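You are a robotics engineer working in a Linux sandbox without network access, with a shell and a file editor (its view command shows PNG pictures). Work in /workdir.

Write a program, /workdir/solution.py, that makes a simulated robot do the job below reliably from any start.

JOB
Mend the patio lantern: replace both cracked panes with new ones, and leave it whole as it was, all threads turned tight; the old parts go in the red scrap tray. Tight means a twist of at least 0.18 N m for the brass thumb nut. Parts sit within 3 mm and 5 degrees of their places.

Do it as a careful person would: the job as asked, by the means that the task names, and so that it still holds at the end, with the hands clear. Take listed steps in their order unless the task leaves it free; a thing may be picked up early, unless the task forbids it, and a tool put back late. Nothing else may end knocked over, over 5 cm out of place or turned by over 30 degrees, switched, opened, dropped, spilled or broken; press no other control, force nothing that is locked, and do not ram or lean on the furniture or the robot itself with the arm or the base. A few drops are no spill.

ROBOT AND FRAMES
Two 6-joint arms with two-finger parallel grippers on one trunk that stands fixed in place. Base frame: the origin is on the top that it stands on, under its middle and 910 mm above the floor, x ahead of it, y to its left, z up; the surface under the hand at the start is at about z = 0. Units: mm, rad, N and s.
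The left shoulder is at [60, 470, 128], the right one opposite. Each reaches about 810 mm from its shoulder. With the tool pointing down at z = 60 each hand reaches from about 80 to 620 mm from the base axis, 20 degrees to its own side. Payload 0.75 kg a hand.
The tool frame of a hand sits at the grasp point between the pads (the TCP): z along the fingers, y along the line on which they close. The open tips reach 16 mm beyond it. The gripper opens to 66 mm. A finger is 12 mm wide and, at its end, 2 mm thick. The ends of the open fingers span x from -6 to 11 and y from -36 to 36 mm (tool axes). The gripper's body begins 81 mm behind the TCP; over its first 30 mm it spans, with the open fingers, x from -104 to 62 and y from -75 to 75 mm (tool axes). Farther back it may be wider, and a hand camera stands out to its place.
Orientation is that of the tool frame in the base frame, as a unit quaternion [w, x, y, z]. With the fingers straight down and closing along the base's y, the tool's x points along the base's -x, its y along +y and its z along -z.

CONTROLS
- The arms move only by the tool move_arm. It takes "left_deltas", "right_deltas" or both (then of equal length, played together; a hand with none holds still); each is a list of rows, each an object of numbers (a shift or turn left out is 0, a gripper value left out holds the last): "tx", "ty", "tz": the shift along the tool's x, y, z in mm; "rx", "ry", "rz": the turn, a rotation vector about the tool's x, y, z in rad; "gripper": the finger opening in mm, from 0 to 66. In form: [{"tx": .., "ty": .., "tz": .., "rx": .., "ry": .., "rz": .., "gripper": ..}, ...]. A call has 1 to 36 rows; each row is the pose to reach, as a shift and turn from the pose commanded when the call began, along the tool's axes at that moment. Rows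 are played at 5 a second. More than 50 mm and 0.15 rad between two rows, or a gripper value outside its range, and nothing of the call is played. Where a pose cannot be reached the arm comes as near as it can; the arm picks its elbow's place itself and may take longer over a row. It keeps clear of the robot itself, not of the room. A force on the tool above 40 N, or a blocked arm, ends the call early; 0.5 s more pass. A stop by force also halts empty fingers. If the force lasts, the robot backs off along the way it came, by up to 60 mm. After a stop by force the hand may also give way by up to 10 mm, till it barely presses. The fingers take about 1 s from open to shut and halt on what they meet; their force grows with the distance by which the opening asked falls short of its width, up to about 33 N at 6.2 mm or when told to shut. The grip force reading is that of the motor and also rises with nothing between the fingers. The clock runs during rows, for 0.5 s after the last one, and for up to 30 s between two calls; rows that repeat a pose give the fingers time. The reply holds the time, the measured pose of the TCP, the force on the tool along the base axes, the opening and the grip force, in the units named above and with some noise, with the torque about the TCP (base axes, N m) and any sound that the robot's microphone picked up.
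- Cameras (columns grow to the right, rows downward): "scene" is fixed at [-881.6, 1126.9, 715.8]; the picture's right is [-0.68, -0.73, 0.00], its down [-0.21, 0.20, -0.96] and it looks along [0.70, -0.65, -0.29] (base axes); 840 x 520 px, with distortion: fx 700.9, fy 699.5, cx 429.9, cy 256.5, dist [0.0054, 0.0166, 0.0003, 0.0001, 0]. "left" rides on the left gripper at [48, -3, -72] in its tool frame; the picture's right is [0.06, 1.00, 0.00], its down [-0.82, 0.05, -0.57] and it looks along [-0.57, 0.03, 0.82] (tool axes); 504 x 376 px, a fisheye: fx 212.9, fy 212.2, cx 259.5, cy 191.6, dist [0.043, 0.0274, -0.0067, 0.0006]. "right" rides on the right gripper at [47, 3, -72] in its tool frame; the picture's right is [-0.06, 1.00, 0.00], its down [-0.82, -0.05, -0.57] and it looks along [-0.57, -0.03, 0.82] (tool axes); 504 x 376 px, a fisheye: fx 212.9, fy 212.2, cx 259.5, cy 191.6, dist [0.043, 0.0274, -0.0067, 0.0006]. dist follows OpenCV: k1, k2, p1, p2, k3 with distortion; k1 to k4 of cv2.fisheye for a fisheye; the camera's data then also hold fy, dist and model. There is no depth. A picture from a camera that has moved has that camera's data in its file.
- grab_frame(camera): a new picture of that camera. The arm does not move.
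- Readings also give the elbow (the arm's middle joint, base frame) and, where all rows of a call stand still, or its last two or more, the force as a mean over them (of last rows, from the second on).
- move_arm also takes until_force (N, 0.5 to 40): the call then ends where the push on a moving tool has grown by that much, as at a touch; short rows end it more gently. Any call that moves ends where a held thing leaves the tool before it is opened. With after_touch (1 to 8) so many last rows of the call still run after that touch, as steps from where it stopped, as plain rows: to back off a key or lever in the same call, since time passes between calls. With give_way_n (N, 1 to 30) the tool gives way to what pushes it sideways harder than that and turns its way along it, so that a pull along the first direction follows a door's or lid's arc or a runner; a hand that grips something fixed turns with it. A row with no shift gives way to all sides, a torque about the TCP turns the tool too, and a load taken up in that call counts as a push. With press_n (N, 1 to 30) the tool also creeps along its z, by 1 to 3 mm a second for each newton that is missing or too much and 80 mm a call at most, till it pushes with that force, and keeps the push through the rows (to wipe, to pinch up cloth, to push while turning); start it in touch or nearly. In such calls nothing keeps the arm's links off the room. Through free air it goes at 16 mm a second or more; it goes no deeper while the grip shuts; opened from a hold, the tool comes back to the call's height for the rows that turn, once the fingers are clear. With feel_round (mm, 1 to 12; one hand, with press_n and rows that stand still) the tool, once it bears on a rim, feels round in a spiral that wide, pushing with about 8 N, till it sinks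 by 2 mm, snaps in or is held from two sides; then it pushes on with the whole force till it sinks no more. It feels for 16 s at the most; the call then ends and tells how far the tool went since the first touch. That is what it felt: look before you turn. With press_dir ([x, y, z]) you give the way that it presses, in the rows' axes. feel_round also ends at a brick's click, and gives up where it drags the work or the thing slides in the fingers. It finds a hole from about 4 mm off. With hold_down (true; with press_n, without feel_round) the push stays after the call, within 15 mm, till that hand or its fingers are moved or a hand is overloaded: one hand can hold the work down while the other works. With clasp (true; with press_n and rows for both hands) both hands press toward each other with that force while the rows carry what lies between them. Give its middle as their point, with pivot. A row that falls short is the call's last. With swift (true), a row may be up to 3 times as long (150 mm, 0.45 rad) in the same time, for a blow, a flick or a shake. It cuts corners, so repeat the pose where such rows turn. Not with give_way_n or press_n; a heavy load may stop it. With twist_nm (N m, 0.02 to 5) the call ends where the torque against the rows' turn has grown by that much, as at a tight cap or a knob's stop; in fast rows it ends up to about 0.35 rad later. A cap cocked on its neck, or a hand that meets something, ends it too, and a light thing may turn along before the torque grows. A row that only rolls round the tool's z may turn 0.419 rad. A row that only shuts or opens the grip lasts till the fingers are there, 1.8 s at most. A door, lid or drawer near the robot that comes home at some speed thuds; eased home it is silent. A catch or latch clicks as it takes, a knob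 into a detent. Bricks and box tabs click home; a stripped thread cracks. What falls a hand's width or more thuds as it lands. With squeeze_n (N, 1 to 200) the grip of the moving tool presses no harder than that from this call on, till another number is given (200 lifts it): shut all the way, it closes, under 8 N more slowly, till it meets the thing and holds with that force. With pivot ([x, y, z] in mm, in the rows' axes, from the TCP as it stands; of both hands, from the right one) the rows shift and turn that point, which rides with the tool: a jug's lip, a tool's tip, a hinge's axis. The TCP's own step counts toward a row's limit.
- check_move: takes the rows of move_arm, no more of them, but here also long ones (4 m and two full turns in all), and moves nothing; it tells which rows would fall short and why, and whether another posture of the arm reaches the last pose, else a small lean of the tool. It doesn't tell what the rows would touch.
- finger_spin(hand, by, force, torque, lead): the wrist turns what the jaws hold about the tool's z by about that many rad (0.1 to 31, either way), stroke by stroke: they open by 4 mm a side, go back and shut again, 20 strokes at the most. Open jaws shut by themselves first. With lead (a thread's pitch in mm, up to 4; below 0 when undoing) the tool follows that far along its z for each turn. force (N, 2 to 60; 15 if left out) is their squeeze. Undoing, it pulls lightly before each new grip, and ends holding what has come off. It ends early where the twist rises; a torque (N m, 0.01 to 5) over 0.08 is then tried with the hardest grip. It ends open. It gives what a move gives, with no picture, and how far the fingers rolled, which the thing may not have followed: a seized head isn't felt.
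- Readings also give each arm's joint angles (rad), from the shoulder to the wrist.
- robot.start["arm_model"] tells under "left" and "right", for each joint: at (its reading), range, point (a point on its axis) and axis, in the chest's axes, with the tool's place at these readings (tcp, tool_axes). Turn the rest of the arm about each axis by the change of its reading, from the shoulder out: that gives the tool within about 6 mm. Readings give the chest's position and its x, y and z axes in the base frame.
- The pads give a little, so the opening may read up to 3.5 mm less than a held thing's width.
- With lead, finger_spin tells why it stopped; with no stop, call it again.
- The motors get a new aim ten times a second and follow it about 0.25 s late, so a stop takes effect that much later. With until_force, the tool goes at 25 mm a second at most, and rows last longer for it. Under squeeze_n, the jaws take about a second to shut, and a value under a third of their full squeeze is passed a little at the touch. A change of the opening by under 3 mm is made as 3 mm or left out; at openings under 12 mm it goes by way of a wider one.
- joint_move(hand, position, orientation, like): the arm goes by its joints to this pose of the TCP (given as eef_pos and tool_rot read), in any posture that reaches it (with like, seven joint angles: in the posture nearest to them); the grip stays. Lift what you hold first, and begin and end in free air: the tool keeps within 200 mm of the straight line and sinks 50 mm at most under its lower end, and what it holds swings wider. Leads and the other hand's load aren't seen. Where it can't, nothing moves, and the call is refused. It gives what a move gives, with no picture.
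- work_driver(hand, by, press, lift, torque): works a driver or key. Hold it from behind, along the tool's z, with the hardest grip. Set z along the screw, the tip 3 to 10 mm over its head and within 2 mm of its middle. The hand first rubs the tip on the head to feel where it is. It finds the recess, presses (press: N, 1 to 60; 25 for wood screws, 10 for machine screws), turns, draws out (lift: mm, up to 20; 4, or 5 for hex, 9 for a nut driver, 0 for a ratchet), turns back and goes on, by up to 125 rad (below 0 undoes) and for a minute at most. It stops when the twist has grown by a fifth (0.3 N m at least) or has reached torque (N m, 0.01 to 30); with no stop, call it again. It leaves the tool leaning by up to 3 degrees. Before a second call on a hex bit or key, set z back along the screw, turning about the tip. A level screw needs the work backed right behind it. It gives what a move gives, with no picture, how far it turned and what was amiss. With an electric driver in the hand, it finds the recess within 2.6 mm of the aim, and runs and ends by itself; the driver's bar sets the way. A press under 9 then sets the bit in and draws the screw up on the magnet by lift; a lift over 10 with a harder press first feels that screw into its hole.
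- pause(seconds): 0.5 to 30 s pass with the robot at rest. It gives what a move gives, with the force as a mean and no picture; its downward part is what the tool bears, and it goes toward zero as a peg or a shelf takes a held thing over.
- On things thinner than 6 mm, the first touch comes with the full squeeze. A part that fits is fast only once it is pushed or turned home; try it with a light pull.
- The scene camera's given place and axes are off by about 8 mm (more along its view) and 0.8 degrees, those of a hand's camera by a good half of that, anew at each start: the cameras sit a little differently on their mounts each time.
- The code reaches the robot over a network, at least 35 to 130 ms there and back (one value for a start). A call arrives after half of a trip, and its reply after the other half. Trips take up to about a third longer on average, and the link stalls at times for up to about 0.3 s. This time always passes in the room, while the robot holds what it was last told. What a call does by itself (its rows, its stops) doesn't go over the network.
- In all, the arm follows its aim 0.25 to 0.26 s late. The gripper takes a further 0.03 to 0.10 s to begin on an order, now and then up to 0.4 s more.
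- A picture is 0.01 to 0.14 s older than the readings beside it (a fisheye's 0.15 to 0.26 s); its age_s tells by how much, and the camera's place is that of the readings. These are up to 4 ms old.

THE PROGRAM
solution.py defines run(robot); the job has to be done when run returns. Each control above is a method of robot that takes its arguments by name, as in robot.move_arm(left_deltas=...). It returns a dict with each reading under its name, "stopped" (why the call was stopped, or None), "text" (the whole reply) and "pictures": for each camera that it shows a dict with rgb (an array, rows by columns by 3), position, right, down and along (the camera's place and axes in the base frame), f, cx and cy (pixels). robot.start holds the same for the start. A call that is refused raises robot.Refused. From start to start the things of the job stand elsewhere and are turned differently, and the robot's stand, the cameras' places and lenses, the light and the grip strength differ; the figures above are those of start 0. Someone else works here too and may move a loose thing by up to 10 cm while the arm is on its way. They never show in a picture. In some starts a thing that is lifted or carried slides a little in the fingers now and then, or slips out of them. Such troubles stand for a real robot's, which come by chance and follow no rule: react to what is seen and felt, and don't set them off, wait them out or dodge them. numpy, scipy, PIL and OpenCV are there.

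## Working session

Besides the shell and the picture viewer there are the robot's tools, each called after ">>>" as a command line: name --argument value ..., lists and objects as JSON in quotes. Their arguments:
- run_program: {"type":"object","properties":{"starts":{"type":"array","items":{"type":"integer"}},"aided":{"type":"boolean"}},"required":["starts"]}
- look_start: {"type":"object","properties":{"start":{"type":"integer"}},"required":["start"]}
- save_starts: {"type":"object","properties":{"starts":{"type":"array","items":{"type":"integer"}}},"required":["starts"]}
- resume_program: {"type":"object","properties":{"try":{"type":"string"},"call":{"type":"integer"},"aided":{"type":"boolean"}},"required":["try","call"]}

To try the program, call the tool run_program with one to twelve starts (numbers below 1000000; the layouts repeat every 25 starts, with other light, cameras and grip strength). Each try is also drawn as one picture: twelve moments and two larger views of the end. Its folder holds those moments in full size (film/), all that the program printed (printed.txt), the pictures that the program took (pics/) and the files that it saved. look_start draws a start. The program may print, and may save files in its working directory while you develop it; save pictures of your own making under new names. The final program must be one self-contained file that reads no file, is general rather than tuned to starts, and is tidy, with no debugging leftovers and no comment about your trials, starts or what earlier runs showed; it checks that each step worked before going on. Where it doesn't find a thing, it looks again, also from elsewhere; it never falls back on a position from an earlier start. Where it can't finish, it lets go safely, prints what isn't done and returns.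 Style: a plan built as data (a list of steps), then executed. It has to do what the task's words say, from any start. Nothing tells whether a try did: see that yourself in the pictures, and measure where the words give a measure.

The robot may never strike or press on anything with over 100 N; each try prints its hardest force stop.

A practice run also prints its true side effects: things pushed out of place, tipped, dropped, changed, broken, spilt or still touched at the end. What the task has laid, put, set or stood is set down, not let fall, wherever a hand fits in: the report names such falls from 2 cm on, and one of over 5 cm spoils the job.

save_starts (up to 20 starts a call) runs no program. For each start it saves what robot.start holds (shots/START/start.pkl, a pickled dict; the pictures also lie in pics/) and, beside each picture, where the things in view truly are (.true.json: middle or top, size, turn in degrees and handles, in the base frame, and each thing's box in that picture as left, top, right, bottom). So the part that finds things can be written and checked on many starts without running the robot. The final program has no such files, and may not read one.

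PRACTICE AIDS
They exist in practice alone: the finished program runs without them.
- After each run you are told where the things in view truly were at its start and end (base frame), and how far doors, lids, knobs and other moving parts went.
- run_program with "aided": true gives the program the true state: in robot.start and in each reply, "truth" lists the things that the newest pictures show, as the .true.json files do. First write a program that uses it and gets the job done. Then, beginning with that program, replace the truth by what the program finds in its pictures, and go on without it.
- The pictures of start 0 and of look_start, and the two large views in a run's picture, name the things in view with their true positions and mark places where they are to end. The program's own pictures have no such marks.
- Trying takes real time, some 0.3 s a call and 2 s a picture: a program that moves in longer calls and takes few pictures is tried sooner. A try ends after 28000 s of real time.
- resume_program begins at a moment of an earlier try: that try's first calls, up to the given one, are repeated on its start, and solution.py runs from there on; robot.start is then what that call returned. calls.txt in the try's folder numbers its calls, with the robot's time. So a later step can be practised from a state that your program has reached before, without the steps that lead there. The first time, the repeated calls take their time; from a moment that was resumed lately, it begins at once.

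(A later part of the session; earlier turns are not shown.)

```bash
cd /workdir && cat src/j_panes.py; cat dev/nutm.py dev/t61.py dev/wrap.py dev/x1.py dev/res.py dev/off.py dev/ed.py dev/mk.sh dev/full.py
```

```text
# --------------------------------------------------------------------- panes

BOTH_WAYS = (np.eye(4), about(Z, np.pi))
NEAR_CORNER, TILT = X * PANE_HALF, 3 * DEG
MEETING = np.array([330.0, 0.0, 420.0])


def corner_first(seat, height, along, tilt=TILT):
    """A pane over its seat, tilted so that its near corner is the lowest, at this height in the lantern."""
    return seat @ shift(along, 0, height - PANE_FLOOR) @ about(Y, tilt) @ pose(-NEAR_CORNER)


def window_seat(world, arm, L, window):
    """The place of a pane in a window; if the arm can, with the near corner at the long stud, where there is room."""
    seats = [WINDOWS[window] @ way for way in BOTH_WAYS]
    options = [[L @ P @ PANE_GRASP for P in (seat, corner_first(seat, 152, 45.3), seat @ shift(z=124))]
               for seat in seats]
    index = world.handiest(arm, options, 24, world.obstacles(("lantern",)),
                           [float(np.prod(carry(seat, NEAR_CORNER)[:2]) < 0) for seat in seats])
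    if index is None:
        raise Trouble("a window of the lantern is out of reach")
    return L @ seats[index]


def block_grasp(world, arm, block, slot, skip=()):
    """The tool pose to take a new pane with, leaning in the pane's plane as little as the reach allows."""
    grasps = [block @ SLOTS[slot] @ way @ PANE_GRASP @ about(Y, lean * DEG)
              for way, lean in product(BOTH_WAYS, range(-45, 46, 5))]
    obstacles = world.obstacles(("block", *skip))
    obstacles += [(block, (60, 55, 0, 34)), (block @ SLOTS[1 - slot], (47, 5, 0, 113))]
    index = world.handiest(arm, [[T, shift(z=36) @ T] for T in grasps], 24, obstacles,
                           [20 * lean_of(T) for T in grasps])
    return None if index is None else grasps[index]


def note_pane_fall(world, T):
    """A pane has slipped from the fingers at T: if that was in a slot or in a window, it stands there now."""
    def within(place, height):
        x, y, z = carry(inv(place), T[:3, 3])
        return max(abs(x), abs(y)) < 5 and z < height

    is_old = len(world.stocked) == len(SLOTS)
    world.stocked |= {k for k, slot in enumerate(SLOTS) if within(world.poses["block"] @ slot, 60)}
    for k in [k for k in world.empty if within(world.poses["lantern"] @ WINDOWS[k], PANE_HEIGHT + 12 * is_old)]:
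        world.empty.remove(k)
        if is_old:
            world.cracked.add(k)


def pull_pane(world, window):
    """Draw a cracked pane up out of its grooves."""
    arm = world.worker
    T = approach(world, arm, "lantern", lambda L: window_seat(world, arm, L, window) @ PANE_GRASP, 50, 24,
                 carry(WINDOWS[window], Z * PANE_HEIGHT))
    seize(arm, "pane", T @ inv(PANE_GRASP))
    world.cracked.remove(window)
    world.empty.add(window)
    T = arm.tool
    arm.follow(arm.straight(T, shift(z=12) @ T, 3) + arm.straight(shift(z=12) @ T, shift(z=123) @ T, 7))


def hand_over(world, giver):
    """Pass the pane to the other hand, which takes it by the opposite edge."""
    taker = world.other(giver)
    toward = -SIDE[giver.side] * Y
    panes = [pose(MEETING - toward * PANE_HEIGHT / 2, np.c_[up, np.cross(toward, up), toward]) for up in (Z, -Z)]
    world.rest(taker)
    first = world.handiest(giver, [[P @ inv(giver.load.pose)] for P in panes], 3, [TABLE])
    if first is None:
        raise Trouble("the hands can't meet")
    world.travel(giver, panes[first] @ inv(giver.load.pose))
    flipped = [giver.tool @ giver.load.pose @ shift(z=PANE_HEIGHT) @ about(X, np.pi) @ way for way in BOTH_WAYS]
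    second = world.handiest(taker, [[P @ PANE_GRASP @ shift(z=-70)] for P in flipped], 44, [TABLE])
    if second is None:
        raise Trouble("the hands can't meet")
    T = flipped[second] @ PANE_GRASP
    world.travel(taker, T @ shift(z=-70), 44)
    taker.line(T, 8)
    taker.settle(T, 1.5)
    seize(taker, "pane", flipped[second])
    giver.load = None
    giver.grip(44)
    giver.line(giver.tool @ shift(z=-60), 10)
    world.rest(giver)


def laying(foot, way, slope):
    """Tool poses to lay a pane down from its lower edge at foot: gripped, and then resting on the lower finger."""
    gripped = foot @ about(X, slope - np.pi / 2) @ way @ PANE_GRASP
    lower_pad = -33 * np.sign(gripped[2, 1]) * Y
    poses = [gripped]
    for angle, depth in zip(np.linspace(slope - 16 * DEG, 7.5 * DEG, 5)[1:], np.linspace(-9, 3, 5)[1:]):
        edge = carry(foot, PANE_HEIGHT * np.array([0, np.cos(angle), np.sin(angle)]))
        poses.append(pose(edge - carry(gripped, lower_pad + Z * depth)) @ gripped)
    return poses + [pose(22 * foot[:3, 1]) @ poses[-1]]


def tray_laying(world, arm, count):
    """The handiest way for an arm to lay the first or second pane in the tray, or None."""
    tray = world.poses["tray"]
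    floor = TRAY_FLOOR + 3 * (count - 1)
    options = []
    for yaw, slope, way in product(np.arange(0, 360, 15) * DEG, (45 * DEG, 55 * DEG, 65 * DEG), BOTH_WAYS):
        turn = about(Z, yaw)
        extent = np.abs(turn[:2, :2]) @ (PANE_HALF, PANE_HEIGHT / 2)
        middle = -(np.array([117, 82]) - 12 - extent) * np.clip(2 * turn[:2, 1], -1, 1)
        foot = tray @ shift(*middle, floor) @ turn @ shift(y=-PANE_HEIGHT / 2)
        if extent[1] < 70:
            poses = laying(foot, way, slope)
            options.append([poses[0], shift(z=45) @ poses[0], shift(z=50) @ poses[-1], *poses[1:]])
    load, arm.load = arm.load, None
    index = world.handiest(arm, options, 66, world.obstacles(("tray",))[1:] + world.tray_rims(),
                           [-3 * lean_of(poses[0]) for poses in options])
    arm.load = load
    return None if index is None else options[index]


def lay_in_tray(world, arm, count):
    """Stand the pane's far edge on the tray's floor and let it down on the lower finger."""
    poses = tray_laying(world, arm, count)
    if poses is None:
        raise Trouble("the tray is out of reach")
    gripped, over, away, *lowering = poses
    world.travel(arm, over)
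    touch_down(arm, gripped, 25)
    arm.load = None
    arm.follow([arm.joints], lead=0, relax=False)
    arm.grip(66)
    stops = [arm.tool, *lowering, away]
    arm.follow([q for first, last in zip(stops, stops[1:]) for q in arm.straight(first, last, 5)])


def panes_in_tray(world, arm):
    """Look into the tray and count the panes by how much they pale its red floor."""
    locate(world, arm, "tray", here=False)
    floor = list(product(range(-110, 111, 4), range(-75, 76, 4), [TRAY_FLOOR]))
    pixels = arm.view.project(carry(inv(arm.view.pose) @ world.poses["tray"], floor))
    rgb = arm.view.colours(pixels)
    paleness = rgb[:, 1:].mean(axis=1) / (rgb[:, 0] + 0.05)
    paleness[(likeness("black", rgb) > 0.5) | ~arm.view.inside(pixels)] = 1
    return np.digitize(paleness.mean(), (0.26, 0.42))


def scrap_pane(world, count):
    """Take a cracked pane out of the lantern and lay it in the tray, which then holds so many."""
    worker, helper = world.worker, world.other(world.worker)
    layer = next((arm for arm in (worker, helper) if tray_laying(world, arm, count)), None)
    if layer is None:
        raise Trouble("the tray is out of reach")
    if len(world.cracked) > 2 - count:
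        locate(world, layer, "tray", here=False)
        world.rest(helper)
        pull_pane(world, min(world.cracked))
    if worker.load and tray_laying(world, worker, count) is None:
        hand_over(world, worker)
    layer = next((arm for arm in (helper, worker) if arm.load), layer)
    if layer.load:
        lay_in_tray(world, layer, count)
    if panes_in_tray(world, layer) < count:
        raise Trouble("the pane is not to be seen in the tray")
    world.rest(helper)


def fetch_pane(world):
    """Take a new pane out of the block, with the working hand if that reaches it."""
    def target(block):
        T = block_grasp(world, arm, block, slot)
        if T is None:
            raise Trouble("the new panes are out of reach")
        return T

    base = pose(shoulder(world.worker.side))
    slots = sorted(world.stocked, key=lambda k: apart(world.poses["block"] @ SLOTS[k], base))
    arm, slot = next(((arm, slot) for arm, slot in product((world.worker, world.other(world.worker)), slots)
                      if block_grasp(world, arm, world.poses["block"], slot) is not None), (None, None))
    if arm is None:
        raise Trouble("there is no new pane within reach")
    world.rest(world.other(arm))
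    T = approach(world, arm, "block", target, 50, 24, carry(SLOTS[slot], Z * 26))
    pane = world.poses["block"] @ SLOTS[slot]
    seize(arm, "pane", pane @ BOTH_WAYS[int(pane[:3, 0] @ T[:3, 0] < 0)])
    world.stocked.remove(slot)
    lift(arm, 60, 34)


def regrip(world, arm):
    """Stand the pane on the table between the loosened fingers and take it anew, square and at the right height."""
    T = free_place(world, arm)
    world.travel(arm, arm.above(T, 40))
    touch_down(arm, T, 25)
    pane, arm.load = levelled(arm.tool @ arm.load.pose, Z * 0), None
    pane[2, 3] = 0
    arm.follow([arm.joints], lead=0, relax=False)
    arm.grip(12)
    arm.line(pane @ PANE_GRASP, 5)
    arm.settle(pane @ PANE_GRASP)
    seize(arm, "pane", pane)
    lift(arm, 50)


def pane_tint(view, T, height, along, across):
    """How bluish a view is on a level grid of points of the pane at T."""
    points = np.array([[(x, y, height) for x in along] for y in across])
    r, g, b = np.moveaxis(view.colours(view.project(carry(T, points))), -1, 0)
    return ((g + b) / 2 - r) / (r + g + b + 0.08)


def pane_ends(view, T):
    """By how much the lower and the upper edge of the pane show longer in a view than they would at T."""
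    along = np.arange(28, 66, 0.25)
    table = np.median(pane_tint(view, T, 0, along[len(along) // 2:], (-16, 16)))
    tint = pane_tint(view, T, 0, along, (-0.7, 0, 0.7)).mean(axis=0) - table
    lower = along[np.argmax(np.r_[tint[:-1], 0] < max(0.3 * np.median(tint[:12]), 0.013))]
    along = np.arange(34, 54, 0.25)
    tint = ndimage.gaussian_filter(pane_tint(view, T, PANE_HEIGHT, along, np.arange(-0.75, 0.8, 0.25)), (0, 2.5))
    sideways, lengthways = np.mean(np.gradient(tint), axis=1)
    upper = along[np.argmin(lengthways + 0.45 * np.abs(sideways))]
    return lower - PANE_HALF, upper - PANE_HALF


def measure_pane(world, arm):
    """Look at the pane in the hand against the bare table; True if it sits square and about where it should."""
    world.travel(arm, arm.above(free_place(world, arm), 120))
    lower, upper = pane_ends(arm.look(), inv(PANE_GRASP @ arm.mount))
    square = abs(upper - lower) < 2.0
    tilt = 0 if square else (upper - lower) / PANE_HEIGHT
    arm.load = as_load("pane", inv(PANE_GRASP) @ shift(lower) @ about(Y, tilt))
    return square and abs(lower) < 3.5


def square_up(world, arm, anew):
    """Make sure of how the pane sits in the hand."""
    for _ in range(4):
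        if anew or np.linalg.norm(rotvec(arm.load.pose @ PANE_GRASP)) > 2 * DEG:
            regrip(world, arm)
        if measure_pane(world, arm):
            return
        anew = True
    raise Trouble("the pane doesn't sit square in the hand")


def slide_in(world, arm, seat):
    """Lower the pane into its grooves, one corner after the other; False if it doesn't go in."""
    near = carry(arm.load.pose, NEAR_CORNER)
    across = [sweep(np.r_[seat[:2, 1], 0], width) for width in (2, 3.5)]
    swings = [sweep((0, 0, 0.5 / PANE_HALF), width) for width in (2, 3.5, 5)]

    def holding(height, along, tilt):
        return corner_first(seat, height, along, tilt) @ inv(arm.load.pose)

    arm.line(holding(153, 45.3, TILT), 4)
    for stage, searches in (((139, 45.3, TILT), across), ((138.5, 47.2, TILT), []), ((131.5, 47, TILT), swings)):
        slip = sink(arm, holding(*stage), near, searches, steer=searches is across)
        if slip is None:
            return False
        seat = slip @ seat
    for height, stride in ((120, 6), (46, 14), (20, 1.6)):
        if not descend(arm, holding(height, PANE_HALF, 0), near, stride, touch=8):
            return carry(arm.tool, near)[2] < seat[2, 3] + 6
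    return False


def fit_pane(world, count):
    """Put a new pane into an empty window, so that so many are fitted."""
    def target(L):
        return corner_first(window_seat(world, arm, L, window), 151, 45.3) @ inv(arm.load.pose)

    if len(world.empty) <= 2 - count:
        return
    arm, helper, window = world.worker, world.other(world.worker), min(world.empty)
    if not arm.load and not helper.load:
        fetch_pane(world)
    if not arm.load:
        hand_over(world, helper)
    for attempt, offset in enumerate((0, 0.9, -0.9, 0, 1.8, -1.8)):
        square_up(world, arm, attempt == 3)
        for rise in (36, 6):
            T = hover(world, arm, "lantern", target, rise, None, carry(WINDOWS[window], Z * 115))
        seat = min((world.poses["lantern"] @ WINDOWS[window] @ way for way in BOTH_WAYS),
                   key=lambda seat: -seat[:3, 0] @ T[:3, 0])
        if slide_in(world, arm, seat @ shift(y=offset)):
            world.empty.remove(window)
            let_go(arm, 55)
            return
        arm.line(corner_first(seat, 153, 45.3, 0) @ inv(arm.load.pose), 6)
    raise Trouble("a new pane doesn't go into its grooves")
NUT_RIMS, WHEEL = ((6.5, 0), (12.6, 6), (12.6, 17)), Z * 11.5
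def nut_solids(at):
    return [Drum("brass", at, 12.55, 16.7, 16.8), Drum("brass", at, 12.5, 6, 16.7, traced=False),
            Drum("brass", at, 6.5, 0, 6, traced=False),
            Drum("hole", at, 3.2, 16.8, 16.9), Drum("hole", at, 3.2, -0.1, 0, traced=False)]

def nut_lie(tilt):
    depth = max(radius * abs(np.sin(tilt)) + (WHEEL[2] - z) * np.cos(tilt) for radius, z in NUT_RIMS)
    return shift(z=depth) @ about(Y, tilt) @ pose(-WHEEL)

LIES = [nut_lie(0), nut_lie(np.pi)] + [about(Z, yaw * DEG) @ nut_lie(tilt * DEG) for tilt, yaw in product((45, 90), range(0, 360, 10))]
def soft(view):
    rgb=view.rgb
    yellow = np.minimum(rgb[..., 0], 1.2 * rgb[..., 1])
    return ramp(1 - rgb[..., 2] / (yellow+0.02), LO, HI) * ramp(yellow, D0, D1)
LO,HI,D0,D1=0.2,0.6,0.1,0.25
def match(view, centre, level, like, ret=False):
    ray = view.pose[:3, :3] @ view.rays(centre)
    distance = (level + 11 - view.pose[2, 3]) / ray[2]
    steps = np.linspace(-20, 20, 40) * view.focal[0] / distance
    pixels = centre + np.stack(np.meshgrid(steps, steps), axis=-1).reshape(-1, 2)
    seen = ndimage.map_coordinates(like, pixels.T[::-1], order=1)
    rays = view.rays(pixels); wr = rays @ view.pose[:3, :3].T
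    ground = view.pose[:3, 3] + wr * ((level + 11 - view.pose[2, 3]) / wr[:, 2:])
    solids = nut_solids(np.zeros(3))
    def draw(T): return cast([(inv(view.pose) @ T, solids)], rays)[1] == "brass"
    middle = np.average(ground, axis=0, weights=seen)
    out=[]
    for lie in LIES:
        T = shift(*middle[:2], level) @ lie
        T = pose(middle - ground[draw(T)].mean(axis=0)) @ T
        d = draw(T)
        out.append((1 - np.abs(d - seen).sum() / (d + seen).sum(), T, d))
    if ret: return out, seen
    return out
exec(open('/workdir/dev/off.py').read()); exec(open('/workdir/dev/nutm.py').read())
D=[]
for r,vd,c,t,d in pickle.load(open('/workdir/dev/nuts.pkl','rb')):
    v=View.__new__(View); v.__dict__.update(vd); D.append((r,v,c,t,d))
rng=np.random.default_rng(0)
sel=[x for x in D if x[3]['tilt']>20]+[x for x in D if x[3]['tilt']<20 and x[4]<170][::4]+[x for x in D if x[3]['tilt']<20 and x[4]>170][::10]
ims=[]
for r,v,c,t,d in sel:
    t0=time.time()
    out,seen=match(v,c,0,soft(v),True)
    s=np.array([o[0] for o in out]); cl=[s[0],s[2:38].max(),s[38:].max(),s[1]]
    b=out[int(np.argmax(s))]
    print(r,v.call,f'd {d:.0f} true {t["tilt"]}',np.array(cl),'BAD' if (0,45,90,180)[int(np.argmax(cl))]!=t['tilt'] else '',carry(b[1],Z*8.5)-t['centre'],f'area {seen.sum()/b[2].sum():.2f} {time.time()-t0:.2f}s')
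    ims.append(cv2.resize((np.dstack([seen.reshape(40,40),seen.reshape(40,40),b[2].reshape(40,40)])*255).astype(np.uint8),(120,120),interpolation=cv2.INTER_NEAREST))
grid(ims,12)

# ======================================================================= development wrapper
import pickle, time, traceback
np.set_printoptions(precision=2,suppress=True,linewidth=200)
OUT=open('out.txt','w',buffering=1)
_print=print
def say(*a): _print(*a,file=OUT)
def print(*a): _print(f'[{LOG.n()}]',*a); say('!!!',f'[{LOG.n()}]',*a)
class Log:
    def __init__(s,robot): s.r=robot; s.calls=[]; s.start=robot.start; s.Refused=robot.Refused; s.calls.append(('start',{},robot.start)); s.t=robot.start.get('t',0); s.base=0
    def __getattr__(s,n):
        def f(**k):
            r=getattr(s.r,n)(**k); s.calls.append((n,k,r)); s.t=r.get('t',s.t)
            extra=[l for l in r['text'].split('\n') if not l.startswith(('t:','left_','right_','chest','left joints','right joints','taken','stops so far'))]
            if extra: say('   #',s.n(),n,extra)
            return r
        return f
    def n(s): return len(s.calls)-1+s.base
    def save(s): pickle.dump(s.calls,open('log.pkl','wb'))
LOG=None
def trace(name,show,owner=None):
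    g=globals(); f=getattr(owner,name) if owner else g[name]
    def w(*a,**k):
        t=time.process_time(); r=f(*a,**k)
        m=show(r,*a,**k)
        if m is not None: say(f'[{LOG.n()} t{LOG.t:.0f}] {name}',m,f'({time.process_time()-t:.1f}s)' if time.process_time()-t>1 else '')
        return r
    if owner: setattr(owner,name,w)
    else: g[name]=w
def P(T): return f'({T[0,3]:.1f},{T[1,3]:.1f},{T[2,3]:.1f} yaw {yaw_of(T)/DEG:.1f} tilt {tilt_of(T)/DEG:.1f})'
def TW(T): return twist(T)*[1,1,1,57.3,57.3,57.3]
def FT(a): return f"F {a.reading('contact_force')} o {a.opening}"
def TRUTH(names):
    r=LOG.calls[-1][2]
    return ' '.join(f"<{t['name']} {t['centre']} {t['yaw']} {t['tilt']}>" for t in r.get('truth',[]) if 'centre' in t and any(t['name'].endswith(n) for n in names))
TN={'lantern':['patio lantern'],'block':['block'],'tray':['tray'],'roof':['roof'],'frame':['frame'],'first nut':['nut'],'second nut':['nut']}
trace('recognise',lambda r,w,v,n,*a,**k:f'{v.arm.side} {n} '+('NONE' if r is None else f'{P(v.pose@r.pose)} q {r.quality:.2f} n {r.count} ')+TRUTH(TN[n]))
trace('fit_mount',lambda r,s,v:f'{s} {TW(inv(MOUNT[s])@r)}')
trace('crack_marks',lambda r,*a:' '.join(f'{k}:{n}/{s:.2f}' for k,(n,s) in enumerate(r) if n>100) or None)
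trace('plan_walk',lambda r,*a:str(None if r is None else [(int(np.sign(i[0])),int(np.sign(i[1])),round(i[2]/DEG)) for i in r]))
trace('pivot',lambda r,w,c,an:f'{c} {an/DEG:.0f} -> {P(w.poses["lantern"])}')
trace('approach',lambda r,w,a,n,*x,**k:f'{a.side} {n} at {P(r@DOWN)} err {TW(inv(r)@a.tool)} q {a.joints}')
trace('seize',lambda r,a,n,T:f'{a.side} {n} {FT(a)}')
trace('measure_load',lambda r,w,a,*x:f'{r} {a.load.name} in hand {TW(a.load.pose@DOWN)}')
trace('descend',lambda r,a,l,p=(0,0,0),*x,**k:f'{r} z {carry(l,p)[2]:.1f} miss {carry(a.tool,p)-carry(l,p)} bear {a.bearing:.1f} {FT(a)}')
trace('touch_down',lambda r,a,T,*x:f'{(a.tool-T)[2,3]:.1f} at {P(a.tool@a.load.pose)}')
trace('jiggle',lambda r,a,p,m:f'{len(m)} -> {carry(a.tool,p)} bear {a.bearing:.1f}',Arm)
trace('felt_place',lambda r,T,t:f'{(r-T)[:2,3]} grip {(t[0]-T)[:2,3]} end {(t[1]-T)[:2,3]}')
trace('comes_free',lambda r,a:f'{r} {a.bearing:.1f}')
trace('pane_ends',lambda r,*a:f'{r[0]:.1f} {r[1]:.1f}')
trace('resisting_twist',lambda r,a:f'{r:.2f} q5 {a.joints[5]:.2f}')
trace('panes_in_tray',lambda r,*a:f'{r}')
trace('measure_pane',lambda r,w,a:f'{r}')
def dump(world,path):
    d={k:v for k,v in world.__dict__.items() if k not in('robot','arms','sightings')}
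    d={k:(('arm',v.side) if isinstance(v,Arm) else v) for k,v in d.items()}
    arms=[{k:(tuple(v) if isinstance(v,Load) else v) for k,v in a.__dict__.items() if k not in('robot','view')} for a in world.arms]
    for a in arms: a['reply']={k:v for k,v in a['reply'].items() if k!='pictures'}
    pickle.dump((d,arms,LOG.n()),open(path,'wb'))
def undump(world,path):
    d,arms,n=pickle.load(open(path,'rb'))
    for a,s in zip(world.arms,arms):
        a.__dict__.update(s); a.load=Load(*a.load) if a.load else None
    for k,v in d.items(): setattr(world,k,[a for a in world.arms if a.side==v[1]][0] if isinstance(v,tuple) and v[:1]==('arm',) else v)
    LOG.base=n
def steps(robot,first=0,last=99,source=None):
    w=World(robot)
    if source: undump(w,f'/workdir/runs/{source}/step{first}.pkl')
    for i,step in list(enumerate(PLAN))[first:last+1]:
        dump(w,f'step{i}.pkl'); say(f'=== STEP {i} call {LOG.n()} t {LOG.t:.0f}: {step.words}')
        if not perform(w,step): print('GAVE UP at',i); return w
        if i==0: say('misfit',calibrate(w),[a.offsets/DEG for a in w.arms],{n:P(T) for n,T in w.poses.items()})
        if i==1: say('cracked',w.cracked)
    dump(w,f'step{i+1}.pkl'); say(f'=== END call {LOG.n()} t {LOG.t:.0f}')
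    return w
def run(robot):
    global LOG
    LOG=Log(robot)
    try: main(LOG)
    except Exception: say(traceback.format_exc()); print('FAILED',traceback.format_exc()[-120:])
    finally: LOG.save()
def main(robot):
    w=World(robot); undump(w,'/workdir/runs/035_start56/step3.pkl'); LOG.base=133
    del w.mounted['first nut']
    for a in w.arms: a.reply=robot.start; a.guess_command(); a.anchor()
    arm=w.worker; target=np.array([388.,-398,12])
    qs=viewpoints(w,arm,target,(125,150),(90,65,45,30),12)
    cams=np.array([(forward(arm.side,q+arm.offsets)@arm.mount)[:3,3] for q in qs])
    used=[]
    for k in range(9):
        d=[min([np.linalg.norm(c-cams[u]) for u in used],default=c[2])-8*np.linalg.norm(q-arm.joints) for c,q in zip(cams,qs)]
        used.append(int(np.argmax(d)))
        look_from(w,arm,qs[used[-1]])
    dump(w,'step3.pkl')
import sys,re,glob,os
run,first=sys.argv[1],int(sys.argv[2]); last=int(sys.argv[3]) if len(sys.argv)>3 else 99
d=glob.glob(f'/workdir/runs/{run}*')[0]
open('/workdir/dev/cur.py','w').write(f'def main(robot): steps(robot,{first},{last},"{os.path.basename(d)}")\n')
os.system('sh /workdir/dev/mk.sh dev/cur.py')
print(os.path.basename(d),[l for l in open(d+'/out.txt') if l.startswith(f'=== STEP {first} ')])
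"offline harness: all of src + helpers"
import glob,pickle,sys,time
for f in sorted(glob.glob('/workdir/src/[a-z]_*.py')): exec(compile(open(f).read(),f,'exec'))
np.set_printoptions(precision=2,suppress=True,linewidth=190)
def load(run): return pickle.load(open(glob.glob(f'/workdir/runs/{run}*/log.pkl')[0],'rb'))
def P(T): return f'({T[0,3]:.1f},{T[1,3]:.1f},{T[2,3]:.1f} yaw {yaw_of(T)/DEG:.1f} tilt {tilt_of(T)/DEG:.1f})'
class Fake:
    def __init__(s,start): s.start=start
def undump(world,path):
    d,arms,*_=pickle.load(open(path,'rb'))
    for a,s in zip(world.arms,arms):
        a.__dict__.update(s); a.load=Load(*a.load) if a.load else None
    for k,v in d.items(): setattr(world,k,[a for a in world.arms if a.side==v[1]][0] if isinstance(v,tuple) and v[:1]==('arm',) else v)
def world_of(run,name='survey.pkl',log=None):
    C=load(log or run); w=World(Fake(C[0][2])); undump(w,glob.glob(f'/workdir/runs/{run}*/{name}')[0]); return w,C
def views_of(w,C):
    last=None
    for i,(n,k,r) in enumerate(C):
        if 'left_eef_pos' in r: last=r
        if n=='grab_frame' and k['camera']!='scene':
            a=w.arms[k['camera']=='right']; keep=a.reply; a.reply=last
            v=View(r['pictures'][k['camera']]); v.arm,v.joints,v.opening,v.pose,v.tool,v.call=a,a.joints,a.opening,a.tool@a.mount,a.tool,i
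            a.reply=keep; v.load=None; yield v
def draw(view,outs=(),scale=3,crop=None,extra=(),text=None):
    im=np.clip(view.rgb[...,::-1]*190,0,255).astype(np.uint8)
    im=cv2.resize(im,None,fx=scale,fy=scale,interpolation=cv2.INTER_CUBIC)
    Q=lambda p:tuple(int(v) for v in np.round(((p+0.5)*scale-0.5)*16))
    for o,T in outs:
        e=o.misfit(T)
        for p,r in zip(view.project(carry(T,o.points)),e):
            cv2.circle(im,Q(p),20,(0,255,0) if abs(r)<0.5 else (0,255,255) if abs(r)<1 else (0,0,255),-1,cv2.LINE_AA,4)
    for p in extra: cv2.circle(im,Q(p),20,(255,0,255),-1,cv2.LINE_AA,4)
    if crop: im=im[int(crop[1]*scale):int(crop[3]*scale),int(crop[0]*scale):int(crop[2]*scale)].copy()
    if text: cv2.putText(im,str(text),(4,16),0,0.55,(0,255,255),2)
    return im
def grid(ims,cols,out='/workdir/dev/m.png'):
    ims=list(ims)
    while len(ims)%cols: ims.append(ims[0]*0)
    cv2.imwrite(out,np.vstack([np.hstack(ims[i:i+cols]) for i in range(0,len(ims),cols)]))
def sub(path,old,new,count=1):
    path='/workdir/'+path
    s=open(path).read(); assert old in s,(path,old); open(path,'w').write(s.replace(old,new,count))
def swap(path,name,new):
    "replace a top-level def (or method) by name"
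    import re
    path='/workdir/'+path; s=open(path).read()
    m=re.search(r'^( *)def '+name+r'\(.*?(?=^\1\S|^\S|\Z)',s,re.S|re.M); assert m,name
    # extend: regex stops at the first line of the same or lower indent after the def line
    start=m.start(); ind=m.group(1); lines=s[start:].split('\n'); n=1
    while n<len(lines) and (not lines[n].strip() or lines[n].startswith(ind+' ')): n+=1
    while not lines[n-1].strip(): n-=1
    open(path,'w').write(s[:start]+new.strip('\n')+'\n'+'\n'.join(lines[n:]))
cd /workdir; cat src/[a-z]_*.py dev/wrap.py "$@" > solution.py
def main(robot): steps(robot)
```

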